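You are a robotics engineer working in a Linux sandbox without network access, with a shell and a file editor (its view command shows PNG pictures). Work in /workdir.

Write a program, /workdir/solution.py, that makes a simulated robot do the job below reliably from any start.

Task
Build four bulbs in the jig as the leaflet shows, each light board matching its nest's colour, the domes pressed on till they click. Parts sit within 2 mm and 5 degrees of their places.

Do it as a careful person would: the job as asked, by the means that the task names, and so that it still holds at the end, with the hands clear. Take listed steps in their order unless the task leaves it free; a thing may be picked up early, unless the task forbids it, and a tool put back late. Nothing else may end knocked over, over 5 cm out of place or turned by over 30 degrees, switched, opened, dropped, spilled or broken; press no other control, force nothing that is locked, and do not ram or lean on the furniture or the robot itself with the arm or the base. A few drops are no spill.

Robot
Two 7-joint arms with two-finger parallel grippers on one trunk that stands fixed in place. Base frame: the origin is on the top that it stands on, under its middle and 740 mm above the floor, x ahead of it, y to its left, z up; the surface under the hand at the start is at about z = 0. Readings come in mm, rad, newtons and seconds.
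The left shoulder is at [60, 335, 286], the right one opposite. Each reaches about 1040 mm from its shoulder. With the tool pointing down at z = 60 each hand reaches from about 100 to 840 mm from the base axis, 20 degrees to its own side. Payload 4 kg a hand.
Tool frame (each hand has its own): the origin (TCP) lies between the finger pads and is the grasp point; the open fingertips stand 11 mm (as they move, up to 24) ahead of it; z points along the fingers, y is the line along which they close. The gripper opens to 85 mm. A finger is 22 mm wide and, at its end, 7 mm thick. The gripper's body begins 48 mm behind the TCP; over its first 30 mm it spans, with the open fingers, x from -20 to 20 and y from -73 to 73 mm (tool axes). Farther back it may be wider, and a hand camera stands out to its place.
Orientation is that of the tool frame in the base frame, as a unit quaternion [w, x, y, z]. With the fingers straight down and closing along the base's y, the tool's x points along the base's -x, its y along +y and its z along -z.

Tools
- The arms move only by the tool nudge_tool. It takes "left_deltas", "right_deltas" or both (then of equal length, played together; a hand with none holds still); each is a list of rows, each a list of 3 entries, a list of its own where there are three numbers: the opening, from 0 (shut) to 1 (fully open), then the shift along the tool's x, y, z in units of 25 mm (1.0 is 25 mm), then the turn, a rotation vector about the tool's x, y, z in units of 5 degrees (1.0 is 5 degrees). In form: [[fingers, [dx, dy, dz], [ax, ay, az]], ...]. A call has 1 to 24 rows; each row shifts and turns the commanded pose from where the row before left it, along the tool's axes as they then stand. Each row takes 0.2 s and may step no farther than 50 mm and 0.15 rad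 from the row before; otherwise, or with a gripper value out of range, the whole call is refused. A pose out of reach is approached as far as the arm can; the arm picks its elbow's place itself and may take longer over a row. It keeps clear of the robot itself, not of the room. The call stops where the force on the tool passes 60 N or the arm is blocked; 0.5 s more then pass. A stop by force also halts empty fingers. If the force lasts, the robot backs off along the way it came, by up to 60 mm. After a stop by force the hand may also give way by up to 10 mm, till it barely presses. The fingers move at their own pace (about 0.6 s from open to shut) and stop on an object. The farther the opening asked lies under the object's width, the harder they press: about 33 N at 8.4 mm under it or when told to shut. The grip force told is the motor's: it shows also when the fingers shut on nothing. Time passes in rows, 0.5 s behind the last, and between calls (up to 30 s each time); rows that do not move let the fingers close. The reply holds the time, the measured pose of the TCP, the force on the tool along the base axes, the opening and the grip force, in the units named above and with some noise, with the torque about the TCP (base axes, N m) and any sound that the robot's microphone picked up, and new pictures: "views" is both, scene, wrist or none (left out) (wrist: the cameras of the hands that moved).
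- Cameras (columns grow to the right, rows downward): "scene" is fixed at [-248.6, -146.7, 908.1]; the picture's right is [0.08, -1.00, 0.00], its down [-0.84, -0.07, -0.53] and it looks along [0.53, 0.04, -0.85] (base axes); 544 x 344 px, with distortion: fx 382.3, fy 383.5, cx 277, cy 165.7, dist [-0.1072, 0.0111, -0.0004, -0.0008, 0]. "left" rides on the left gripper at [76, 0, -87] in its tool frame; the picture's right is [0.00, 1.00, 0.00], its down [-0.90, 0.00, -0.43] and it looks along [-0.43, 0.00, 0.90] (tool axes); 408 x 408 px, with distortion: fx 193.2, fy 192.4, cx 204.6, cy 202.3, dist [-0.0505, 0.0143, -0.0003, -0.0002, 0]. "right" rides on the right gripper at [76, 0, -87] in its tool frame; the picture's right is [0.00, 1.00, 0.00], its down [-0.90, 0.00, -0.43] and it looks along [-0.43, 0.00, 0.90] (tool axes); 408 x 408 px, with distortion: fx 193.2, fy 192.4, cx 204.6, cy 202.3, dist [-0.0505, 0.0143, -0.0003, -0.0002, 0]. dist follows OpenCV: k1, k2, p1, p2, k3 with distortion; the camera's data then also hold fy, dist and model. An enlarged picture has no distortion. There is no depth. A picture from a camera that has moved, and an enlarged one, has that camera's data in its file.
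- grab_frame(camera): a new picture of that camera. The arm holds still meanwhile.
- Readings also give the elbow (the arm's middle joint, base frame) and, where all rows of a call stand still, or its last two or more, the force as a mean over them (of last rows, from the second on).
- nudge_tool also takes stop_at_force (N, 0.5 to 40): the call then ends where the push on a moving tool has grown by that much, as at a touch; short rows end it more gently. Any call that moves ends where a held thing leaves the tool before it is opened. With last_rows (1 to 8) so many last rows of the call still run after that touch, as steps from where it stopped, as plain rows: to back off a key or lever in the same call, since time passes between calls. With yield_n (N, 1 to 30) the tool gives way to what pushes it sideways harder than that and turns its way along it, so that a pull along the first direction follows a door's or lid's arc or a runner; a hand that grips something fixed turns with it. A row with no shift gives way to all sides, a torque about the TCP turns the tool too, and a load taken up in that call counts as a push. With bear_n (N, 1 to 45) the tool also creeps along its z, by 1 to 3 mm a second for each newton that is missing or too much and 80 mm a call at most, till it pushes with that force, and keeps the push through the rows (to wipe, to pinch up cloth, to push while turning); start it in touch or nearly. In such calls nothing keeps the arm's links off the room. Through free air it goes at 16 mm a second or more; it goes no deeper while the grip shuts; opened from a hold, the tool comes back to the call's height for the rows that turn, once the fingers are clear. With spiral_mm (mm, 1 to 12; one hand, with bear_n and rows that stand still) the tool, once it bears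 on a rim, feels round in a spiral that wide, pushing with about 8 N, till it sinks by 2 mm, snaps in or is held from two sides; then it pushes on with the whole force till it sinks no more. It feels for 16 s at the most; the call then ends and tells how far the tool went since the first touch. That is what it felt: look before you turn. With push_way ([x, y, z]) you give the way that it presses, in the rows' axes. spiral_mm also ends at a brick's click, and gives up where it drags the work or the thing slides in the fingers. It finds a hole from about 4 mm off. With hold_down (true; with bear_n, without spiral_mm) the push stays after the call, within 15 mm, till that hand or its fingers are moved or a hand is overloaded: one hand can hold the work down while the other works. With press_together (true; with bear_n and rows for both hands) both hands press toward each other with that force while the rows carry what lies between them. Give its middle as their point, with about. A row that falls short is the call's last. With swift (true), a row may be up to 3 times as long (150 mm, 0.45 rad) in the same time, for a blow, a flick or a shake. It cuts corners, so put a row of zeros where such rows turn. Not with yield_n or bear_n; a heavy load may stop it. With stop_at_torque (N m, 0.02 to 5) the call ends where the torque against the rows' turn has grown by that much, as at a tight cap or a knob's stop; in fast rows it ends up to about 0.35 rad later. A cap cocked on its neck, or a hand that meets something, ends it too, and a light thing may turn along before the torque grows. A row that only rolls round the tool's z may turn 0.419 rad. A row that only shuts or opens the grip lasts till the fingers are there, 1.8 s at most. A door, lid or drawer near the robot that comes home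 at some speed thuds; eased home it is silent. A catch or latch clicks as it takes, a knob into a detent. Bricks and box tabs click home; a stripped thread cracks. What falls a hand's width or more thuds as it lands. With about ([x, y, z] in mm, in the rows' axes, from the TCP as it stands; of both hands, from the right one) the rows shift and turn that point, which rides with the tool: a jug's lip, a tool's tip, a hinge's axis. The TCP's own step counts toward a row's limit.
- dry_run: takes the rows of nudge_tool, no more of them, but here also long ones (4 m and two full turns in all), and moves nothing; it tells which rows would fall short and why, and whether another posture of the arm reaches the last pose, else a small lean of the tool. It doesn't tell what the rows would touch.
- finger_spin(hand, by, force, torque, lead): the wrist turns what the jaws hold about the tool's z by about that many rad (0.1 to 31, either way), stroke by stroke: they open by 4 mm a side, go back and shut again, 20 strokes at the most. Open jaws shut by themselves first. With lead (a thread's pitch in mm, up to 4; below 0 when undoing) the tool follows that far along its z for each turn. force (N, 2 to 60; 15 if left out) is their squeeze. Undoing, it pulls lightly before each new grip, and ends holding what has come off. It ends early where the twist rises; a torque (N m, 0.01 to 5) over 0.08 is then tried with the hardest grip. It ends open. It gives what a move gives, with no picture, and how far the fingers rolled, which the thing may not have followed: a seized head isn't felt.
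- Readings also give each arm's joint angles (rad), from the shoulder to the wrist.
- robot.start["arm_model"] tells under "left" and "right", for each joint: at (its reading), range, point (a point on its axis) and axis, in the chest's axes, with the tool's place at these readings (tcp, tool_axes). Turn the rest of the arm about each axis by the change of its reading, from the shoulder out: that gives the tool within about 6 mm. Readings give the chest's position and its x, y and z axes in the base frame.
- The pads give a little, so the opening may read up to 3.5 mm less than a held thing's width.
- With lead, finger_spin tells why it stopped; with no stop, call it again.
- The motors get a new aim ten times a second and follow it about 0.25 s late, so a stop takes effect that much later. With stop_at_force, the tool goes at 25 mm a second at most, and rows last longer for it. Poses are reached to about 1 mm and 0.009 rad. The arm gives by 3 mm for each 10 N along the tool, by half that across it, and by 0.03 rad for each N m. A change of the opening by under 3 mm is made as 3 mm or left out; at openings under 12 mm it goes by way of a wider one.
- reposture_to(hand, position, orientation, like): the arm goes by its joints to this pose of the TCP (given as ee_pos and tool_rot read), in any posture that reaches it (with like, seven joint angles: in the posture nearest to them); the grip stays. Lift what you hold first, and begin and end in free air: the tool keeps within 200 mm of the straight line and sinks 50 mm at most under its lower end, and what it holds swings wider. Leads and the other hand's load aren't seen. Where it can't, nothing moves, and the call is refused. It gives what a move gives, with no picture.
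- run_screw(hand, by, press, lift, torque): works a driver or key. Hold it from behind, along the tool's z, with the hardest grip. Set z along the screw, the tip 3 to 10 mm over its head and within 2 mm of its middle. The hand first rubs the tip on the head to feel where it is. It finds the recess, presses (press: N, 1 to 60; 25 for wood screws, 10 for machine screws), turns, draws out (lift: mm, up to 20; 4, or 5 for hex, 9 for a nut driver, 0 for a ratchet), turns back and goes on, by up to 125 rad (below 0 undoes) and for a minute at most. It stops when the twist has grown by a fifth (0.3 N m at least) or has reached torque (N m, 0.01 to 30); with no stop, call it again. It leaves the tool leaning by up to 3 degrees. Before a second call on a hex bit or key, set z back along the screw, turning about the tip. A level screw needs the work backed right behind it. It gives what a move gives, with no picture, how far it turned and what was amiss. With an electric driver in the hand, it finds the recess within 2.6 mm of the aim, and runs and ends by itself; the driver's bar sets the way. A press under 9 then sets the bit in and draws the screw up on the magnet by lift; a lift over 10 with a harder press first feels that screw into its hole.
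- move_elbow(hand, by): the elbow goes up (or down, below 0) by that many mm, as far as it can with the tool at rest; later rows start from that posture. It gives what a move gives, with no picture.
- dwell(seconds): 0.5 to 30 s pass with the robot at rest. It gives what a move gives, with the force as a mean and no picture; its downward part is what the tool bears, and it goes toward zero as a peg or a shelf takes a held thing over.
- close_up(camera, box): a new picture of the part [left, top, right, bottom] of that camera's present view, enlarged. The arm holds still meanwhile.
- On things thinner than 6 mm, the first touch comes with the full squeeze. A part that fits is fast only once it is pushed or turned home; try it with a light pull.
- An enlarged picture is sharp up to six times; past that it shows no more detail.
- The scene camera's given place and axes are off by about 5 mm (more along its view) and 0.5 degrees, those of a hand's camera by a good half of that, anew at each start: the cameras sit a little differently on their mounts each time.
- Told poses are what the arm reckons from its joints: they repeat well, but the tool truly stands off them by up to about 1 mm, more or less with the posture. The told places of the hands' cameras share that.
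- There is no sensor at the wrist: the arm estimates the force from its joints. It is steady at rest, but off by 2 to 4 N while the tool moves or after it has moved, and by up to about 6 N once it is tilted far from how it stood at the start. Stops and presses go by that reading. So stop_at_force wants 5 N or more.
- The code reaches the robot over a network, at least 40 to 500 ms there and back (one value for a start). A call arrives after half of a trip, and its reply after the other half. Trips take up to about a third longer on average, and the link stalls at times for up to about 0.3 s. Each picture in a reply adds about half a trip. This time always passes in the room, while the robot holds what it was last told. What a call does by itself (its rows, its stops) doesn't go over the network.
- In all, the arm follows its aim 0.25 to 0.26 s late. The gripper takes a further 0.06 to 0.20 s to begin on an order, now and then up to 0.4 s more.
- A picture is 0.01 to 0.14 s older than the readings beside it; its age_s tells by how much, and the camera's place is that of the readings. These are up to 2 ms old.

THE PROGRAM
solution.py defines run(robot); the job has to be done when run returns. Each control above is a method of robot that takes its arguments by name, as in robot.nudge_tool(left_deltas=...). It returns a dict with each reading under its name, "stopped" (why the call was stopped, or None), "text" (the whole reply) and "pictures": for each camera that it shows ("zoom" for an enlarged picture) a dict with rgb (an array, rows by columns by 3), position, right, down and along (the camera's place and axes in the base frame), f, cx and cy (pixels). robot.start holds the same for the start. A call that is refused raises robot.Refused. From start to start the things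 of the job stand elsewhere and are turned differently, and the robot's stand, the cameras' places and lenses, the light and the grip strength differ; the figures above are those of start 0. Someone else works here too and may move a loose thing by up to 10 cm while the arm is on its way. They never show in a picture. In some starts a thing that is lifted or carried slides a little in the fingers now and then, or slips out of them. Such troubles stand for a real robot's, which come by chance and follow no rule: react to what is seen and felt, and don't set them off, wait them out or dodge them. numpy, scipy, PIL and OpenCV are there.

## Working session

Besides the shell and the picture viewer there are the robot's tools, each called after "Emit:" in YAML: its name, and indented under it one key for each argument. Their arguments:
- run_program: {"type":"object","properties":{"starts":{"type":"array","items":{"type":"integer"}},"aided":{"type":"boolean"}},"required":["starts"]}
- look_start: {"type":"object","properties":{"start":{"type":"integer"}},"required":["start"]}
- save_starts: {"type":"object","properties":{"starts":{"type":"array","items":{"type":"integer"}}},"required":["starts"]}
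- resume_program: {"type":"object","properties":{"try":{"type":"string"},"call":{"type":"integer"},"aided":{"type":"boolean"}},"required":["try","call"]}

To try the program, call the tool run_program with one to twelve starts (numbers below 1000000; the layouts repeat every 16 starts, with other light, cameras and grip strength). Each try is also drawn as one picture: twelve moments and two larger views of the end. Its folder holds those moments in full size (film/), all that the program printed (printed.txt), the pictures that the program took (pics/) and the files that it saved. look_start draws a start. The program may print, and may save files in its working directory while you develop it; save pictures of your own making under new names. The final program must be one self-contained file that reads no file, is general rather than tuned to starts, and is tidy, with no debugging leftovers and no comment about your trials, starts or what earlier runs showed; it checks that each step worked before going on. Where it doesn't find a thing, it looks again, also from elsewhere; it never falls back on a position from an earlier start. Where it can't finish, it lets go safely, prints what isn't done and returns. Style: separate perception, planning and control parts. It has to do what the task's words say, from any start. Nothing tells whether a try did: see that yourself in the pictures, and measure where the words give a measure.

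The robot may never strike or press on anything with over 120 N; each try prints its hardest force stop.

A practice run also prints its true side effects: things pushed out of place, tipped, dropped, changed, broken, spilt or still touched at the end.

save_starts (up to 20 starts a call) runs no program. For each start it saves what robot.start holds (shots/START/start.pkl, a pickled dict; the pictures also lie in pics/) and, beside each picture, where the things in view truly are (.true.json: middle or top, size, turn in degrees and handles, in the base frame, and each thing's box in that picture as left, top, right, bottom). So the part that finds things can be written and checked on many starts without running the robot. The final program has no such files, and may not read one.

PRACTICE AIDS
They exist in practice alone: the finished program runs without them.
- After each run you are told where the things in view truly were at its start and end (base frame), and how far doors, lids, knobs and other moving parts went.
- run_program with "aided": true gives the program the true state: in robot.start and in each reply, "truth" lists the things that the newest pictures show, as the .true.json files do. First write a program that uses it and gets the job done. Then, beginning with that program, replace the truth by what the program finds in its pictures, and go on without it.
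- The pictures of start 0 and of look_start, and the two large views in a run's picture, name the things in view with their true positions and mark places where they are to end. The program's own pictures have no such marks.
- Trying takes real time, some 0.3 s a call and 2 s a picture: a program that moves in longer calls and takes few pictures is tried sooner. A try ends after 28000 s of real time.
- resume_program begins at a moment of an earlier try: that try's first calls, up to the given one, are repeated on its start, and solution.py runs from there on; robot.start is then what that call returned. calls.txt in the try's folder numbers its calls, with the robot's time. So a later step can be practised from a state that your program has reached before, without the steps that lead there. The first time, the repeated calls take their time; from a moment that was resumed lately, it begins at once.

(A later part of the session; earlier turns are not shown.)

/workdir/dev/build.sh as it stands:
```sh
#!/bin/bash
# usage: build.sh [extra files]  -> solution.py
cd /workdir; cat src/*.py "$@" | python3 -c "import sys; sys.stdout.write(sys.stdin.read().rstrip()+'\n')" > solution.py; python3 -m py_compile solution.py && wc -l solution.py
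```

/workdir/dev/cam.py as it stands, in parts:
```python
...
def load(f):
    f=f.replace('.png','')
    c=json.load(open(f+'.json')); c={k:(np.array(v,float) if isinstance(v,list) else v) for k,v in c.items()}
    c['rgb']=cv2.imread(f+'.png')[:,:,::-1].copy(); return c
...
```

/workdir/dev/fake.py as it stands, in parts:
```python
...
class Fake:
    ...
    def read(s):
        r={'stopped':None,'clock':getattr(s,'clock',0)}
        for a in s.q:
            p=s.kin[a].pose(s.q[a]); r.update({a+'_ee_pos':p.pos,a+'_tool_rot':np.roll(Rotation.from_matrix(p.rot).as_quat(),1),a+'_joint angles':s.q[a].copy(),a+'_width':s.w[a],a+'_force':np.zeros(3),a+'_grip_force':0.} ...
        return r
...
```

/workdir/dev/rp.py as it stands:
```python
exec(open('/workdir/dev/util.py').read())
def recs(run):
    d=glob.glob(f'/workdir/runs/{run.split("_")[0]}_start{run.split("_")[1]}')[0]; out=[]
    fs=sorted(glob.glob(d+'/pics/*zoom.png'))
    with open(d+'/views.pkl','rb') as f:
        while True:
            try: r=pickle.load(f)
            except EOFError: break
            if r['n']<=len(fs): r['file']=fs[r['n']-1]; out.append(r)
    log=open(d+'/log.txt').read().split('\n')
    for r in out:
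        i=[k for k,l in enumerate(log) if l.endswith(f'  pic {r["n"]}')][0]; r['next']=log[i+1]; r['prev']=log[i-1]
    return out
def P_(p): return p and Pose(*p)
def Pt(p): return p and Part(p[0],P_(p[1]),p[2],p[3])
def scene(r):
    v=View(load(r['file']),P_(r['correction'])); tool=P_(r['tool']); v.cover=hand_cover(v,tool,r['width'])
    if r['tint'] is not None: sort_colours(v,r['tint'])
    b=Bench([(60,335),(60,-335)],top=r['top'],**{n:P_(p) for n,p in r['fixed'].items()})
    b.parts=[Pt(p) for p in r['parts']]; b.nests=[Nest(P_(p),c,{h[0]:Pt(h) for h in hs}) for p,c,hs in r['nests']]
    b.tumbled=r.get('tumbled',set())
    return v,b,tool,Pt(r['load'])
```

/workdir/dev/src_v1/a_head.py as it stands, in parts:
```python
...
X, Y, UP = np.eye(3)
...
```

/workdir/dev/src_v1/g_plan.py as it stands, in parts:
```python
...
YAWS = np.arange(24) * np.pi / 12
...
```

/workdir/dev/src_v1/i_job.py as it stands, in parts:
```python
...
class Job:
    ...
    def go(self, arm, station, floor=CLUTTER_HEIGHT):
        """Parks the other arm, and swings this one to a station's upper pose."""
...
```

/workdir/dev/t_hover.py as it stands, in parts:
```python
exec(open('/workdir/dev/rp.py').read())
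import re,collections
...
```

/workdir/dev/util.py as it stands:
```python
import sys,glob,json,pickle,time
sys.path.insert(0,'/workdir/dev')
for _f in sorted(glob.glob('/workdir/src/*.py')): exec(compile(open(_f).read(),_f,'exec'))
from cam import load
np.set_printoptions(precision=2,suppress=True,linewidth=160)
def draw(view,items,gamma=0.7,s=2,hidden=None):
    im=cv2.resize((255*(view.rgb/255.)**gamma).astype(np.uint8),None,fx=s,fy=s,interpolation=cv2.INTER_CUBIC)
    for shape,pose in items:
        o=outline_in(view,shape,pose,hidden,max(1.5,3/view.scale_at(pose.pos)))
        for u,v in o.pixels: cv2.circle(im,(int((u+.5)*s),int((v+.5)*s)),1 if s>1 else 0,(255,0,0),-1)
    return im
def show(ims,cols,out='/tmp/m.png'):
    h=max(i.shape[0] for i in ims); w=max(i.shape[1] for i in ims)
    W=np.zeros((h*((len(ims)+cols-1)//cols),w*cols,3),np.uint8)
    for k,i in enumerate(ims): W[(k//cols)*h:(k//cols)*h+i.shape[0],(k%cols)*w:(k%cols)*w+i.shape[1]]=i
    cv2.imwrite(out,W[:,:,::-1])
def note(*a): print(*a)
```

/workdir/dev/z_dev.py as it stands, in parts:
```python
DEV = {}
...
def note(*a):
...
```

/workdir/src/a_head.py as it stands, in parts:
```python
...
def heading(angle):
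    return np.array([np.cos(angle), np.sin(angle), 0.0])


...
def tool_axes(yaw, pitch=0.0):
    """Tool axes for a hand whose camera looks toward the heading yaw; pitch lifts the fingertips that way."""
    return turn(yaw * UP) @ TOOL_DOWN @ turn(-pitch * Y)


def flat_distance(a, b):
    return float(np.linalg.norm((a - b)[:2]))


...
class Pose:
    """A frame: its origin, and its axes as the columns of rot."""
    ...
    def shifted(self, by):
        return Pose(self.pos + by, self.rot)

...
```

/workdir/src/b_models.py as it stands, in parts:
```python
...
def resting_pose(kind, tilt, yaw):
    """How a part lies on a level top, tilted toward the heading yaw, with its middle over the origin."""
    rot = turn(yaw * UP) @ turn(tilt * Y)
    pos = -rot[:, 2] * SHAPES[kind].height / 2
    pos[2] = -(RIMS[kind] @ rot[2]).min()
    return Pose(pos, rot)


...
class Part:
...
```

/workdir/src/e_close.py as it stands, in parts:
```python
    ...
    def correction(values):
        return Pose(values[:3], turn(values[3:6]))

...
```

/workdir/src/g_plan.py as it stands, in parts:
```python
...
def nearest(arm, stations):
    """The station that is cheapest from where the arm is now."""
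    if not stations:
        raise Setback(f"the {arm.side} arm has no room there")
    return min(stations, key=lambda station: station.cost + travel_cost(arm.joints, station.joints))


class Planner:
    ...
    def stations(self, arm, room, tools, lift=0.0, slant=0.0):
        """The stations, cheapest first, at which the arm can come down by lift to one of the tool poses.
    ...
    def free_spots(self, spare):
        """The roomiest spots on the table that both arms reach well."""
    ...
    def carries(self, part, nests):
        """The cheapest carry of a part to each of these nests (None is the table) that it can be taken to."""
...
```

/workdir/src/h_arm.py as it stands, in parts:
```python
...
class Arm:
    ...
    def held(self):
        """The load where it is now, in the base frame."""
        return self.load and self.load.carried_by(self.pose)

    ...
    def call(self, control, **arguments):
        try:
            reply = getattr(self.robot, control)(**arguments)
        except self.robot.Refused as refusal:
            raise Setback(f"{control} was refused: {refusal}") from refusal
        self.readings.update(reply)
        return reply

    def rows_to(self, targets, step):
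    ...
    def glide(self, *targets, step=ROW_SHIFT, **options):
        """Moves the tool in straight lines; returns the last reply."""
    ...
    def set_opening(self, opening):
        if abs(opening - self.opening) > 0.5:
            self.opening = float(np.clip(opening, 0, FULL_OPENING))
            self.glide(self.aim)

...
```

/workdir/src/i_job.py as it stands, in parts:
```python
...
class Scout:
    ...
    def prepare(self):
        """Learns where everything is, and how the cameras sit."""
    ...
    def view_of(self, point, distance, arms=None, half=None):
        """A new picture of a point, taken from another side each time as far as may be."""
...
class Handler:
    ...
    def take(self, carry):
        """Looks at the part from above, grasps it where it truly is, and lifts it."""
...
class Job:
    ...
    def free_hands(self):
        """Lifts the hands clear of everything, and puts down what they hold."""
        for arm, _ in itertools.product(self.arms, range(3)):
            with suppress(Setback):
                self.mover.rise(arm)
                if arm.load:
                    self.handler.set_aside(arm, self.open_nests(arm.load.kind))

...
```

```bash
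cd /workdir; cat > dev/x_drop.py <<'EOF'


def run(robot):
    job = Job(robot)
    DEV["job"] = job
    right, left = job.arms
    job.scout.prepare()
    rng = np.random.default_rng(int(abs(right.lens["cx"]) * 1e4) % 100000 + int(abs(right.correction.pos[0]) * 1e4))
    b, pl = job.bench, job.planner
    name = lambda t: t["name"].split()[-1]
    for kind, mode in [("sink", "flip"), ("board", "flip"), ("dome", "flip"), ("driver", "slip"), ("sink", "slip"), ("board", "slip"),
                       ("dome", "slip"), ("board", "flip"), ("sink", "flip"), ("housing", "slip"), ("dome", "flip")]:
        try:
            opts = [c for p in b.parts if p.kind == kind and p.upright and p.score > 0.35 for c in pl.carries(p, b.nests[1:2]) if c.arm is right]
            if not opts:
                continue
            carry = min(opts, key=lambda c: c.cost)
            job.handler.take(carry)
            arm = carry.arm
            spot = pl.free_spots([])[0]
            room = pl.room(arm, 60, floor=40, load=arm.load)
            pitch = 0 if mode == "slip" else np.radians(rng.uniform(88, 112) if kind != "sink" else rng.uniform(80, 115))
            z = 120 if mode == "slip" else 130 + 300 * max(0, -np.cos(pitch))
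            tools = [Pose(spot + z * UP, tool_axes(y, -pitch if 0 else pitch * sg)) for y in YAWS for sg in (1, -1)]
            job.mover.go(arm, nearest(arm, pl.stations(arm, room, tools)), 40)
            tilt0, width = np.degrees(arm.held.tilt), arm.load.hold.width
            arm.load = None
            if mode == "slip":
                d = heading(rng.uniform(0, 7)) * 30
                arm.glide(arm.aim.shifted(-3 * d))
                rows = arm.rows_to([arm.aim.shifted(5 * d)], 30.01)
                for r in rows[1:]:
                    r[0] = (width + 3) / 85
                arm.opening = width + 3
                arm.call("nudge_tool", right_deltas=rows)
                arm.aim = arm.aim.shifted(5 * d)
            else:
                arm.set_opening(width + 10)
            arm.call("dwell", seconds=3)
            old = [p.middle for p in b.parts]
            job.scout.view_of(spot, 330, [right])
            new = [t for t in arm.readings["truth"] if name(t) == kind and all(flat_distance(np.array(t["centre"]), m) > 15 for m in old)]
            note("DROP", kind, mode, f"{tilt0:.0f}", spot, [(t["centre"], t["tilt"]) for t in new])
            print(kind, mode, f"{tilt0:.0f}", [(round(flat_distance(np.array(t["centre"]), spot)), t["centre"][2], t["tilt"]) for t in new])
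            for t in new[:1]:
                c = np.array(t["centre"])
                b.parts.append(Part(kind, resting_pose(kind, np.radians(t["tilt"]), 0).shifted(c * [1, 1, 0]), carry.part.colour, 0.1))
                for dist in (190, 190):
                    job.scout.view_of(c, dist, [right], 75)
        except Setback as e:
            print(kind, "setback", e)
            job.free_hands()
EOF
dev/build.sh dev/z_dev.py dev/x_drop.py
```

```text
2151 solution.py
```

Emit:
run_program:
  starts: [48,50,53,55,56,58,60,63]
  aided: true

```text
start 48: the program ran to its end; ended at 513 s after 220 calls; force stops 0; side effects: none; picture: runs/017_start48/film.png
truly, at the start (base frame, mm): bulb housing middle [363.0, 26.0, 19.0], turned -38.0 degrees; lamp driver middle [145.0, -168.0, 20.0], turned -166.0 degrees; heat sink middle [207.0, -242.0, 7.0], turned 104.0 degrees; orange light board middle [543.0, -331.0, 7.0], turned 112.0 degrees; bulb housing middle [243.0, -34.0, 31.0], turned 42.0 degrees; lamp driver middle [84.0, -119.0, 20.0], turned 6.0 degrees; heat sink middle [275.0, -285.0, 7.0], turned -92.0 degrees; orange light board middle [591.0, -409.0, 7.0], turned -157.0 degrees; bulb housing middle [73.0, 154.0, 31.0], turned 31.0 degrees; lamp driver middle [209.0, -81.0, 20.0], turned 100.0 degrees; heat sink middle [386.0, -325.0, 7.0], turned -152.0 degrees; blue light board middle [304.0, -454.0, 7.0], turned -91.0 degrees; bulb housing middle [312.0, 179.0, 31.0], turned -57.0 degrees; lamp driver middle [333.0, 116.0, 20.0], turned 39.0 degrees; heat sink middle [552.0, -470.0, 7.0], turned -141.0 degrees; blue light board middle [442.0, -400.0, 7.0], turned -29.0 degrees
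truly, at the end (base frame, mm): bulb housing middle [363.0, 26.0, 19.0], turned -38.0 degrees; lamp driver middle [145.0, -168.0, 20.0], turned -166.0 degrees; heat sink middle [207.0, -242.0, 7.0], turned 104.0 degrees; orange light board middle [401.0, -391.0, 7.0], turned 37.0 degrees; bulb housing middle [472.0, -295.0, 23.0], turned -45.0 degrees; lamp driver middle [84.0, -119.0, 20.0], turned 6.0 degrees; heat sink middle [275.0, -284.0, 7.0], turned -92.0 degrees; orange light board middle [591.0, -409.0, 7.0], turned -157.0 degrees; bulb housing middle [73.0, 154.0, 31.0], turned 31.0 degrees; lamp driver middle [176.0, -80.0, 10.0], turned 0.0 degrees; heat sink middle [340.0, -298.0, 7.0], turned -157.0 degrees; blue light board middle [304.0, -454.0, 7.0], turned -91.0 degrees; bulb housing middle [312.0, 179.0, 31.0], turned -57.0 degrees; lamp driver middle [333.0, 116.0, 20.0], turned 39.0 degrees; heat sink middle [279.0, -179.0, 7.0], turned -37.0 degrees; blue light board middle [320.0, -417.0, 7.0], turned 28.0 degrees
sink setback reposture_to was refused: it found no way there; nothing moved
board setback reposture_to was refused: it found no way there; nothing moved
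dome flip 112 []
driver slip 0 [(59, 10.0, 90)]
sink slip 0 [(43, 7.0, 0)]
board slip 1 [(42, 7.0, 0)]
dome slip 0 []
board flip 98 [(37, 7.0, 0)]
sink setback the fingers met something on the way to the sink
housing slip 0 [(92, 23.0, 59)]
dome flip 95 []

start 50: the program ran to its end; ended at 564 s after 223 calls; force stops 0; side effects: none; picture: runs/017_start50/film.png
truly, at the start (base frame, mm): bulb housing middle [380.0, 261.0, 31.0], turned -56.0 degrees; lamp driver middle [246.0, -30.0, 20.0], turned 63.0 degrees; heat sink middle [201.0, -315.0, 7.0], turned -42.0 degrees; orange light board middle [676.0, -371.0, 7.0], turned -169.0 degrees; bulb housing middle [436.0, -88.0, 31.0], turned -114.0 degrees; lamp driver middle [73.0, -51.0, 20.0], turned 162.0 degrees; heat sink middle [245.0, -170.0, 7.0], turned -62.0 degrees; orange light board middle [394.0, -347.0, 7.0], turned -96.0 degrees; bulb housing middle [298.0, 6.0, 31.0], turned -23.0 degrees; lamp driver middle [286.0, -134.0, 20.0], turned -12.0 degrees; heat sink middle [128.0, -217.0, 7.0], turned -150.0 degrees; blue light board middle [738.0, -494.0, 7.0], turned 32.0 degrees; bulb housing middle [192.0, 263.0, 31.0], turned -101.0 degrees; lamp driver middle [497.0, -155.0, 20.0], turned 59.0 degrees; heat sink middle [295.0, -290.0, 7.0], turned -107.0 degrees; blue light board middle [651.0, -540.0, 7.0], turned -42.0 degrees
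truly, at the end (base frame, mm): bulb housing middle [380.0, 261.0, 31.0], turned -56.0 degrees; lamp driver middle [246.0, -30.0, 20.0], turned 63.0 degrees; heat sink middle [307.0, -369.0, 7.0], turned -157.0 degrees; orange light board middle [279.0, 206.0, 7.0], turned -176.0 degrees; bulb housing middle [371.0, -376.0, 31.0], turned 166.0 degrees; lamp driver middle [73.0, -51.0, 20.0], turned 162.0 degrees; heat sink middle [245.0, -170.0, 7.0], turned -62.0 degrees; orange light board middle [385.0, -253.0, 9.0], turned -109.0 degrees; bulb housing middle [298.0, 6.0, 31.0], turned -23.0 degrees; lamp driver middle [286.0, -134.0, 20.0], turned -12.0 degrees; heat sink middle [213.0, -43.0, 7.0], turned -118.0 degrees; blue light board middle [738.0, -494.0, 7.0], turned 32.0 degrees; bulb housing middle [192.0, 263.0, 31.0], turned -101.0 degrees; lamp driver middle [400.0, -330.0, 10.0], turned 164.0 degrees; heat sink middle [295.0, -290.0, 7.0], turned -107.0 degrees; blue light board middle [326.0, -190.0, 7.0], turned 140.0 degrees
sink flip 112 [(34, 7.0, 180)]
board flip 109 [(94, 9.0, 133)]
dome flip 110 []
driver slip 1 [(22, 10.0, 90)]
sink slip 24 [(58, 7.0, 0)]
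board slip 0 [(22, 7.0, 0)]
dome slip 0 []
board flip 88 [(31, 7.0, 0)]
housing slip 0 [(26, 31.0, 0)]
dome flip 103 []

start 53: the program ran to its end; ended at 569 s after 210 calls; force stops 0; side effects: none; picture: runs/017_start53/film.png
truly, at the start (base frame, mm): bulb housing middle [147.0, 89.0, 37.0], turned -43.0 degrees; lamp driver middle [208.0, -125.0, 20.0], turned -53.0 degrees; heat sink middle [316.0, -236.0, 7.0], turned -174.0 degrees; orange light board middle [535.0, -314.0, 7.0], turned -42.0 degrees; bulb housing middle [387.0, -37.0, 31.0], turned -83.0 degrees; lamp driver middle [388.0, -221.0, 20.0], turned -75.0 degrees; heat sink middle [157.0, -64.0, 7.0], turned -6.0 degrees; orange light board middle [581.0, -234.0, 7.0], turned -139.0 degrees; bulb housing middle [278.0, 154.0, 31.0], turned -55.0 degrees; lamp driver middle [116.0, 175.0, 20.0], turned 30.0 degrees; heat sink middle [208.0, -224.0, 7.0], turned -11.0 degrees; blue light board middle [726.0, -217.0, 7.0], turned 148.0 degrees; bulb housing middle [317.0, 51.0, 31.0], turned 135.0 degrees; lamp driver middle [54.0, 54.0, 20.0], turned -146.0 degrees; heat sink middle [493.0, -430.0, 7.0], turned 109.0 degrees; blue light board middle [217.0, -343.0, 7.0], turned 109.0 degrees
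truly, at the end (base frame, mm): lamp driver middle [165.0, -131.0, 10.0], turned -117.0 degrees; heat sink middle [316.0, -236.0, 7.0], turned -174.0 degrees; orange light board middle [394.0, -536.0, 7.0], turned -117.0 degrees; bulb housing middle [336.0, -401.0, 19.0], turned 151.0 degrees; lamp driver middle [326.0, -264.0, 10.0], turned -67.0 degrees; heat sink middle [420.0, -374.0, 7.0], turned -13.0 degrees; orange light board middle [609.0, -330.0, 7.0], turned -139.0 degrees; bulb housing middle [278.0, 154.0, 31.0], turned -55.0 degrees; heat sink middle [208.0, -224.0, 7.0], turned -11.0 degrees; blue light board middle [726.0, -217.0, 7.0], turned 148.0 degrees; bulb housing middle [317.0, 51.0, 31.0], turned 135.0 degrees; lamp driver middle [54.0, 54.0, 20.0], turned -146.0 degrees; heat sink middle [378.0, -349.0, 20.0], turned -176.0 degrees; blue light board middle [217.0, -343.0, 7.0], turned 109.0 degrees; bulb dome middle [301.0, -320.0, 23.0], turned -110.0 degrees; bulb dome middle [283.0, -173.0, 22.0], turned 62.0 degrees
sink flip 110 [(9, 20.0, 90)]
board setback reposture_to was refused: it found no way there; nothing moved
dome flip 110 []
driver slip 0 [(56, 10.0, 90)]
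sink slip 0 [(24, 7.0, 0)]
board setback the board isn't in the right hand: the fingers are at 6.4 mm
dome slip 0 []
board flip 94 [(155, 7.0, 0), (297, 7.0, 0)]
housing slip 0 [(16, 19.0, 74)]
dome setback reposture_to was refused: it found no way there; nothing moved

start 55: the program ran to its end; ended at 616 s after 262 calls; force stops 0; side effects: bulb board1 on the floor; picture: runs/017_start55/film.png
truly, at the start (base frame, mm): bulb housing middle [359.0, 204.0, 31.0], turned 101.0 degrees; heat sink middle [136.0, -19.0, 7.0], turned -21.0 degrees; orange light board middle [735.0, -210.0, 7.0], turned -39.0 degrees; bulb housing middle [274.0, 12.0, 31.0], turned 104.0 degrees; lamp driver middle [167.0, -179.0, 20.0], turned -54.0 degrees; heat sink middle [613.0, -310.0, 7.0], turned -86.0 degrees; orange light board middle [531.0, -409.0, 7.0], turned -119.0 degrees; bulb housing middle [357.0, -26.0, 31.0], turned 72.0 degrees; lamp driver middle [209.0, -193.0, 20.0], turned 124.0 degrees; heat sink middle [247.0, -308.0, 7.0], turned 78.0 degrees; blue light board middle [719.0, -422.0, 7.0], turned -169.0 degrees; bulb housing middle [260.0, -127.0, 31.0], turned 17.0 degrees; lamp driver middle [89.0, 179.0, 20.0], turned -169.0 degrees; heat sink middle [560.0, -201.0, 7.0], turned -106.0 degrees; blue light board middle [615.0, -395.0, 7.0], turned 49.0 degrees; bulb dome middle [356.0, -274.0, 22.0], turned -176.0 degrees
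truly, at the end (base frame, mm): bulb housing middle [359.0, 204.0, 31.0], turned 101.0 degrees; lamp driver middle [339.0, -302.0, 10.0], turned -151.0 degrees; heat sink middle [136.0, -19.0, 7.0], turned -21.0 degrees; orange light board middle [735.0, -210.0, 7.0], turned -39.0 degrees; bulb housing middle [274.0, 12.0, 31.0], turned 104.0 degrees; lamp driver middle [164.0, -186.0, 20.0], turned -65.0 degrees; heat sink middle [343.0, -408.0, 7.0], turned -46.0 degrees; bulb housing middle [317.0, -219.0, 19.0], turned 89.0 degrees; lamp driver middle [209.0, -193.0, 20.0], turned 124.0 degrees; heat sink middle [247.0, -308.0, 7.0], turned 78.0 degrees; blue light board middle [719.0, -422.0, 7.0], turned -169.0 degrees; bulb housing middle [260.0, -127.0, 31.0], turned 17.0 degrees; lamp driver middle [89.0, 179.0, 20.0], turned -169.0 degrees; heat sink middle [435.0, -388.0, 7.0], turned 167.0 degrees; blue light board middle [161.0, -107.0, 7.0], turned -175.0 degrees; bulb dome middle [292.0, -342.0, 22.0], turned -177.0 degrees
sink setback reposture_to was refused: it found no way there; nothing moved
board setback the board isn't in the right hand: the fingers are at 5.2 mm
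dome setback the dome isn't in the right hand: the fingers are at 47.2 mm
driver slip 12 [(21, 10.0, 90)]
sink slip 0 [(36, 7.0, 0)]
board slip 0 [(418, 7.0, 0), (14, 7.0, 0)]
dome slip 0 []
board flip 100 [(1149, -733.0, 0), (354, 7.0, 0)]
board setback no camera can get a sight of that spot
sink flip 111 [(32, 7.0, 180)]
housing slip 0 [(3, 19.0, 74)]
dome flip 92 [(267, 22.0, 0)]

start 56: the program ran to its end; ended at 570 s after 227 calls; force stops 0; side effects: bulb dome1 on the floor; picture: runs/017_start56/film.png
truly, at the start (base frame, mm): bulb housing middle [269.0, -175.0, 31.0], turned 136.0 degrees; lamp driver middle [58.0, 87.0, 20.0], turned -105.0 degrees; heat sink middle [328.0, 26.0, 7.0], turned -125.0 degrees; orange light board middle [493.0, -157.0, 7.0], turned -136.0 degrees; bulb housing middle [142.0, 190.0, 31.0], turned 130.0 degrees; lamp driver middle [281.0, -6.0, 20.0], turned -47.0 degrees; heat sink middle [134.0, -80.0, 7.0], turned 176.0 degrees; orange light board middle [221.0, -334.0, 7.0], turned -62.0 degrees; bulb housing middle [347.0, 220.0, 31.0], turned 2.0 degrees; lamp driver middle [485.0, -86.0, 20.0], turned -101.0 degrees; heat sink middle [497.0, -363.0, 7.0], turned 125.0 degrees; blue light board middle [663.0, -254.0, 7.0], turned 103.0 degrees; bulb housing middle [272.0, 88.0, 37.0], turned 66.0 degrees; lamp driver middle [152.0, -293.0, 20.0], turned 159.0 degrees; heat sink middle [499.0, -474.0, 7.0], turned -17.0 degrees; blue light board middle [665.0, -520.0, 7.0], turned -85.0 degrees
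truly, at the end (base frame, mm): bulb housing middle [376.0, -305.0, 19.0], turned 148.0 degrees; heat sink middle [314.0, -279.0, 7.0], turned 87.0 degrees; orange light board middle [493.0, -157.0, 7.0], turned -136.0 degrees; bulb housing middle [142.0, 190.0, 31.0], turned 130.0 degrees; lamp driver middle [281.0, -6.0, 20.0], turned -47.0 degrees; heat sink middle [134.0, -80.0, 7.0], turned 176.0 degrees; orange light board middle [221.0, -334.0, 7.0], turned -62.0 degrees; bulb housing middle [347.0, 220.0, 31.0], turned 2.0 degrees; lamp driver middle [222.0, -125.0, 10.0], turned -137.0 degrees; heat sink middle [427.0, -268.0, 7.0], turned 120.0 degrees; blue light board middle [78.0, -128.0, 7.0], turned -141.0 degrees; bulb housing middle [272.0, 88.0, 37.0], turned 66.0 degrees; lamp driver middle [152.0, -293.0, 20.0], turned 159.0 degrees; heat sink middle [394.0, -435.0, 7.0], turned 92.0 degrees; blue light board middle [460.0, -309.0, 9.0], turned 141.0 degrees; bulb dome middle [325.0, -324.0, 22.0], turned 149.0 degrees
sink flip 83 [(20, 7.0, 180)]
board flip 95 [(142, 7.0, 0)]
dome setback the dome isn't where it was
driver slip 0 [(5, 10.0, 90)]
sink slip 0 [(93, 7.0, 0)]
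board slip 0 [(32, 7.0, 0)]
dome slip 0 []
board flip 105 [(65, 9.0, 133)]
sink flip 83 [(96, 7.0, 0)]
housing slip 0 [(35, 19.0, 74)]
dome flip 107 []

start 58: the program ran to its end; ended at 623 s after 228 calls; force stops 0; side effects: none; picture: runs/017_start58/film.png
truly, at the start (base frame, mm): bulb housing middle [190.0, 27.0, 37.0], turned -66.0 degrees; lamp driver middle [395.0, 253.0, 20.0], turned 12.0 degrees; heat sink middle [312.0, -364.0, 7.0], turned 76.0 degrees; orange light board middle [438.0, -335.0, 7.0], turned 64.0 degrees; bulb housing middle [213.0, -88.0, 31.0], turned -44.0 degrees; lamp driver middle [60.0, -61.0, 20.0], turned 78.0 degrees; heat sink middle [401.0, -273.0, 7.0], turned 139.0 degrees; orange light board middle [602.0, -271.0, 7.0], turned 38.0 degrees; bulb housing middle [132.0, 194.0, 31.0], turned -55.0 degrees; lamp driver middle [277.0, -7.0, 20.0], turned -102.0 degrees; heat sink middle [136.0, -150.0, 7.0], turned 95.0 degrees; blue light board middle [781.0, -455.0, 7.0], turned -55.0 degrees; bulb housing middle [371.0, -42.0, 31.0], turned 169.0 degrees; lamp driver middle [160.0, -247.0, 20.0], turned -77.0 degrees; heat sink middle [349.0, -223.0, 7.0], turned -107.0 degrees; blue light board middle [711.0, -257.0, 7.0], turned -88.0 degrees
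truly, at the end (base frame, mm): bulb housing middle [190.0, 27.0, 37.0], turned -66.0 degrees; lamp driver middle [395.0, 253.0, 20.0], turned 12.0 degrees; heat sink middle [311.0, -364.0, 7.0], turned 76.0 degrees; orange light board middle [394.0, -348.0, 7.0], turned 13.0 degrees; bulb housing middle [189.0, -66.0, 21.0], turned 14.0 degrees; lamp driver middle [60.0, -61.0, 20.0], turned 78.0 degrees; heat sink middle [354.0, -349.0, 7.0], turned -73.0 degrees; orange light board middle [232.0, -10.0, 9.0], turned 49.0 degrees; bulb housing middle [132.0, 194.0, 31.0], turned -55.0 degrees; lamp driver middle [318.0, -371.0, 22.0], turned 44.0 degrees; heat sink middle [136.0, -150.0, 7.0], turned 95.0 degrees; blue light board middle [781.0, -455.0, 7.0], turned -55.0 degrees; bulb housing middle [261.0, -158.0, 19.0], turned 118.0 degrees; lamp driver middle [160.0, -247.0, 20.0], turned -77.0 degrees; heat sink middle [316.0, -243.0, 7.0], turned -99.0 degrees; blue light board middle [711.0, -257.0, 7.0], turned -88.0 degrees
sink flip 107 [(5, 7.0, 180)]
board flip 104 [(71, 7.0, 0)]
dome flip 106 []
driver slip 0 []
sink slip 0 [(57, 7.0, 180)]
board slip 0 [(47, 7.0, 0)]
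dome slip 0 []
board flip 96 [(153, 9.0, 133)]
sink setback the sink isn't where it was
housing slip 0 [(118, 21.0, 66), (3, 19.0, 74)]
dome setback reposture_to was refused: it found no way there; nothing moved

start 60: the program ran to its end; ended at 467 s after 209 calls; force stops 0; side effects: none; picture: runs/017_start60/film.png
truly, at the start (base frame, mm): bulb housing middle [180.0, 52.0, 37.0], turned -47.0 degrees; lamp driver middle [271.0, 297.0, 20.0], turned -7.0 degrees; heat sink middle [399.0, -268.0, 7.0], turned -42.0 degrees; orange light board middle [385.0, -436.0, 7.0], turned 99.0 degrees; bulb housing middle [169.0, -115.0, 31.0], turned -143.0 degrees; lamp driver middle [111.0, 189.0, 20.0], turned 3.0 degrees; heat sink middle [523.0, -174.0, 7.0], turned 48.0 degrees; orange light board middle [653.0, -553.0, 7.0], turned -86.0 degrees; bulb housing middle [63.0, 121.0, 31.0], turned 117.0 degrees; lamp driver middle [97.0, -69.0, 20.0], turned -95.0 degrees; heat sink middle [233.0, -216.0, 7.0], turned -147.0 degrees; blue light board middle [750.0, -195.0, 7.0], turned 26.0 degrees; bulb housing middle [465.0, -91.0, 31.0], turned -149.0 degrees; lamp driver middle [409.0, -60.0, 20.0], turned 96.0 degrees; heat sink middle [311.0, -149.0, 7.0], turned -151.0 degrees; blue light board middle [669.0, -241.0, 7.0], turned -54.0 degrees
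truly, at the end (base frame, mm): bulb housing middle [180.0, 52.0, 37.0], turned -47.0 degrees; lamp driver middle [271.0, 297.0, 20.0], turned -7.0 degrees; heat sink middle [317.0, -460.0, 7.0], turned -98.0 degrees; orange light board middle [470.0, -59.0, 7.0], turned -149.0 degrees; bulb housing middle [169.0, -115.0, 31.0], turned -143.0 degrees; lamp driver middle [111.0, 189.0, 20.0], turned 3.0 degrees; heat sink middle [340.0, -340.0, 7.0], turned -13.0 degrees; orange light board middle [187.0, -17.0, 7.0], turned -16.0 degrees; bulb housing middle [63.0, 121.0, 31.0], turned 117.0 degrees; lamp driver middle [97.0, -69.0, 20.0], turned -95.0 degrees; heat sink middle [233.0, -216.0, 7.0], turned -147.0 degrees; blue light board middle [750.0, -195.0, 7.0], turned 26.0 degrees; bulb housing middle [522.0, -161.0, 19.0], turned -138.0 degrees; lamp driver middle [425.0, -343.0, 10.0], turned -166.0 degrees; heat sink middle [313.0, -151.0, 7.0], turned -151.0 degrees; blue light board middle [376.0, -374.0, 7.0], turned -119.0 degrees
sink setback reposture_to was refused: it found no way there; nothing moved
board flip 108 [(235, 7.0, 180)]
dome setback reposture_to was refused: it found no way there; nothing moved
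driver slip 0 [(23, 10.0, 90)]
sink slip 0 [(43, 7.0, 0)]
board slip 0 [(26, 7.0, 0)]
dome slip 0 []
board flip 90 [(116, 7.0, 0)]
sink setback the sink needs another grip
housing setback the housing isn't where it was
dome setback reposture_to was refused: it found no way there; nothing moved

start 63: the program ran to its end; ended at 572 s after 247 calls; force stops 0; side effects: bulb dome1 on the floor; picture: runs/017_start63/film.png
truly, at the start (base frame, mm): bulb housing middle [369.0, -38.0, 31.0], turned -103.0 degrees; lamp driver middle [162.0, -239.0, 20.0], turned -62.0 degrees; heat sink middle [212.0, -197.0, 7.0], turned 166.0 degrees; orange light board middle [688.0, -429.0, 7.0], turned -177.0 degrees; bulb housing middle [479.0, -122.0, 31.0], turned -78.0 degrees; lamp driver middle [98.0, -16.0, 20.0], turned -90.0 degrees; heat sink middle [275.0, -356.0, 7.0], turned 84.0 degrees; orange light board middle [672.0, -326.0, 7.0], turned 172.0 degrees; bulb housing middle [283.0, 219.0, 31.0], turned -23.0 degrees; lamp driver middle [124.0, -111.0, 20.0], turned 100.0 degrees; heat sink middle [548.0, -172.0, 7.0], turned 156.0 degrees; blue light board middle [299.0, -247.0, 7.0], turned 15.0 degrees; bulb housing middle [225.0, -84.0, 31.0], turned -44.0 degrees; lamp driver middle [360.0, -220.0, 20.0], turned -11.0 degrees; heat sink middle [541.0, -557.0, 7.0], turned 65.0 degrees; blue light board middle [851.0, -238.0, 7.0], turned -61.0 degrees
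truly, at the end (base frame, mm): bulb housing middle [369.0, -38.0, 31.0], turned -103.0 degrees; lamp driver middle [162.0, -239.0, 20.0], turned -62.0 degrees; heat sink middle [212.0, -197.0, 7.0], turned 166.0 degrees; orange light board middle [617.0, -340.0, 9.0], turned -114.0 degrees; bulb housing middle [381.0, -472.0, 19.0], turned 75.0 degrees; lamp driver middle [98.0, -16.0, 20.0], turned -90.0 degrees; heat sink middle [275.0, -356.0, 7.0], turned 84.0 degrees; orange light board middle [402.0, -336.0, 7.0], turned 123.0 degrees; bulb housing middle [283.0, 219.0, 31.0], turned -23.0 degrees; lamp driver middle [124.0, -111.0, 20.0], turned 100.0 degrees; heat sink middle [309.0, -283.0, 7.0], turned -98.0 degrees; blue light board middle [299.0, -247.0, 6.0], turned 15.0 degrees; bulb housing middle [225.0, -84.0, 31.0], turned -44.0 degrees; lamp driver middle [447.0, -304.0, 10.0], turned 130.0 degrees; heat sink middle [915.0, -174.0, 20.0], turned -153.0 degrees; blue light board middle [851.0, -238.0, 7.0], turned -61.0 degrees
sink flip 92 [(41, 7.0, 0)]
board flip 102 [(169, 7.0, 3)]
dome flip 108 []
driver slip 0 [(73, 10.0, 90)]
sink slip 0 [(120, 7.0, 0)]
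board slip 0 [(49, 7.0, 0)]
dome slip 0 []
board flip 101 [(256, 9.0, 133)]
sink flip 102 [(599, 20.0, 90)]
housing slip 0 [(75, 19.0, 74)]
dome flip 105 []
```

```bash
cd /workdir; grep -h "refused" runs/017_*/log.txt | cut -c1-150 | awk 'NR%2==0' | head -24; for s in 53 55; do grep -E "grasped|DROP|seen|right [0-9N]" runs/017_start$s/log.txt | grep -n "" | sed -n '1,12p' | cut -c1-120; done >/dev/null; grep -n -B1 -A2 "grasped" runs/017_start55/log.txt | head -24 | cut -c1-120
```

```text
116   refused [-0.4  0.9 -0.   1.8 -0.4  1.4  0.2] [-0.3  1.2  0.   2.  -0.7  1.8  0. ]
156   refused [-0.7  1.   0.   2.3 -0.8  1.5  1. ] [-0.9  1.4  0.   2.5 -1.1  1.6  0.6]
194   refused [ 0.8  1.1 -0.1  2.2  0.7  1.6  2.5] [1.  1.3 0.  2.4 0.9 1.6 2.6]
390   refused [0.5 1.  0.  2.  0.6 1.5 0.1] [ 0.8  1.2  0.   2.   0.8  1.7 -0.1]
189   refused [-0.7  1.  -0.   2.1 -0.9  1.5  0.3] [-0.9  1.2  0.   2.1 -1.2  1.8  0.2]
239   refused [-0.6  1.  -0.   2.3 -0.9  1.6  0.2] [-1.   1.3  0.   2.3 -1.3  1.8  0.5]
548   refused [-0.4  1.  -0.   1.6 -1.1  1.6 -0.9] [-0.5  1.2  0.   1.6 -1.4  1.9 -0.3]
129   refused [ 0.6  1.   0.   2.   0.7  1.7 -0.4] [ 0.8  1.2  0.   2.   1.   1.9 -0.1]
185   refused [ 0.4  0.8 -0.   1.9  0.4  1.3  0.2] [ 0.7  1.2  0.   2.1  0.8  1.7 -0.1]
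226   refused [ 1.1  1.1  0.   2.3  0.7  1.4 -0.3] [ 1.3  1.3  0.   2.4  0.9  1.6 -0.5]
548   refused [ 0.   0.8  0.   1.2 -0.3  1.9 -0.3] [ 0.   1.2  0.   1.7 -0.6  2.  -0.1]
128   refused [ 0.4  0.5 -0.   1.6  0.   1.   0.6] [-0.5  1.2  0.   2.1 -0.8  1.8  0.1]
423   refused [-0.6  0.7  0.   2.1 -0.6  1.3 -2.7] [-1.   1.2  0.   2.3 -1.3  1.6 -2.8]
470   refused [-0.5  0.8 -0.4  2.2 -0.4  1.3  0.3] [-0.9  1.2  0.   2.1 -1.1  1.9  0.1]
408   refused [-0.5  0.7 -0.   2.1 -0.5  1.3  0.4] [-0.9  1.2  0.   2.1 -1.1  1.8  0.1]
549   refused [-0.8  0.7  0.   2.3 -0.4  1.2  0.1] [-1.4  1.3  0.   2.3 -0.9  1.6  0.4]
136   refused [-0.2  0.7 -0.   2.1 -0.4  1.3  0.7] [-0.7  1.2  0.   2.1 -0.9  1.7  0.2]
190   refused [-0.5  0.7  0.   2.  -0.6  1.3 -0.3] [-0.9  1.2  0.   2.1 -1.1  1.8  0.1]
248   refused [-0.6  0.9 -0.   1.8 -0.5  1.4  0.1] [-1.   1.2  0.   2.  -1.1  1.8  0.1]
476   refused [-0.1  0.7  0.   1.8 -0.4  1.5 -2.6] [-0.4  1.2  0.   2.2 -0.9  1.5 -2.9]
604   refused [-0.4  0.5 -0.   1.8 -0.5  1.7  0.8] [-0.6  1.3  0.   2.4 -1.   1.4  0.5]
108   refused [ 0.3  0.6 -0.   1.6  0.   1.   0.5] [ 0.9  1.2  0.   2.1  0.9  1.9 -0.2]
142   refused [-0.6  0.8  0.   2.2 -0.5  1.2 -0. ] [-0.8  1.3  0.   2.3 -0.9  1.6  0.4]
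188   refused [ 0.   0.6  0.   1.3 -0.   1.2 -0.3] [-0.5  1.2  0.   1.9 -0.8  1.8 -0. ]
39-115   seen [ 0.7  0.1 -0. ] score 0.63
40:122   grasped width 39.6 force 24 lag [ 0.1 -0.4  0.6]
41-128   refused [ 0.4  0.5 -0.   1.6  0.   1.   0.6] [-0.5  1.2  0.   2.1 -0.8  1.8  0.1]
42-130   refused [-0.   0.9 -0.   1.8 -0.4  1.4  0.4] [-0.5  1.2  0.   2.1 -0.8  1.8  0.1]
--
45-158   seen [-0. -0.  0.] score 0.65
46:165   grasped width 14.0 force 25 lag [ 0.1 -0.3  0.4]
47-180   pic 17
48-180   seen [ 0.3 -0.2  0. ] score 0.74
--
50-203   seen [ 1.2  0.5 -0. ] score 0.48
51:210   grasped width 19.6 force 20 lag [ 0.6 -0.6 -0.2]
52-233   pic 19
53-233 DROP driver slip 12 [ 360. -300.    0.] [([339.0, -302.0, 10.0], 90)]
--
57-262   seen [ 0.1 -0.7 -0. ] score 0.60
58:270   grasped width 40.0 force 27 lag [-0.3  0.  -0.2]
59-291   pic 23
60-291 DROP sink slip 0 [ 320. -380.    0.] [([343.0, -408.0, 7.0], 0)]
--
64-319   seen [0.4 0.4 0. ] score 0.59
65:326   grasped width 13.6 force 25 lag [-0.4  0.5  0.5]
66-355   pic 27
67-355 DROP board slip 0 [ 180. -100.    0.] [([445.0, -423.0, 7.0], 0), ([170.0, -110.0, 7.0], 0)]
```

```bash
cd /workdir; cat > dev/t_odd.py <<'EOF'
exec(open('/workdir/dev/rp.py').read())
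# collects close pictures of dropped parts
OUT=[]
for s in (48,50,53,55,56,58,60,63):
    R=recs(f'017_{s}'); log=open(f'/workdir/runs/017_start{s}/log.txt').read().split('\n')
    for i,l in enumerate(log):
        if ' DROP ' in l:
            n=int(log[i-1].split()[-1]); kind=l.split()[2]; new=eval(l[l.rindex('] [')+2:] if '] [(' not in l else l[l.index('] [(')+2:])
            OUT.append((s,n,kind,l.split()[3],new))
pickle.dump(OUT,open('/tmp/odd.pkl','wb'))
for want in ('sink','board','dome','driver'):
    print(want,[(s,n,m[0],[t for c,t in new][:1]) for s,n,k,m,new in OUT if k==want])
EOF
python3 dev/t_odd.py
```

```text
sink [(48, 24, 's', [0]), (50, 16, 'f', [180]), (50, 30, 's', [0]), (53, 16, 'f', [90]), (53, 27, 's', [0]), (55, 23, 's', [0]), (55, 35, 'f', [180]), (56, 16, 'f', [180]), (56, 29, 's', [0]), (56, 43, 'f', [0]), (58, 16, 'f', [180]), (58, 28, 's', [180]), (60, 26, 's', [0]), (63, 16, 'f', [0]), (63, 30, 's', [0]), (63, 44, 'f', [90])]
board [(48, 28, 's', [0]), (48, 34, 'f', [0]), (50, 20, 'f', [133]), (50, 34, 's', [0]), (50, 40, 'f', [0]), (53, 34, 'f', [0]), (55, 27, 's', [0]), (55, 33, 'f', [0]), (56, 20, 'f', [0]), (56, 33, 's', [0]), (56, 39, 'f', [133]), (58, 20, 'f', [0]), (58, 32, 's', [0]), (58, 38, 'f', [133]), (60, 17, 'f', [180]), (60, 30, 's', [0]), (60, 36, 'f', [0]), (63, 20, 'f', [3]), (63, 34, 's', [0]), (63, 40, 'f', [133])]
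dome [(48, 18, 'f', []), (48, 32, 's', []), (48, 43, 'f', []), (50, 24, 'f', []), (50, 38, 's', []), (50, 48, 'f', []), (53, 21, 'f', []), (53, 32, 's', []), (55, 31, 's', []), (55, 43, 'f', [0]), (56, 37, 's', []), (56, 51, 'f', []), (58, 24, 'f', []), (58, 36, 's', []), (60, 34, 's', []), (63, 24, 'f', []), (63, 38, 's', []), (63, 52, 'f', [])]
driver [(48, 20, 's', [90]), (50, 26, 's', [90]), (53, 23, 's', [90]), (55, 19, 's', [90]), (56, 25, 's', [90]), (58, 26, 's', []), (60, 22, 's', [90]), (63, 26, 's', [90])]
```

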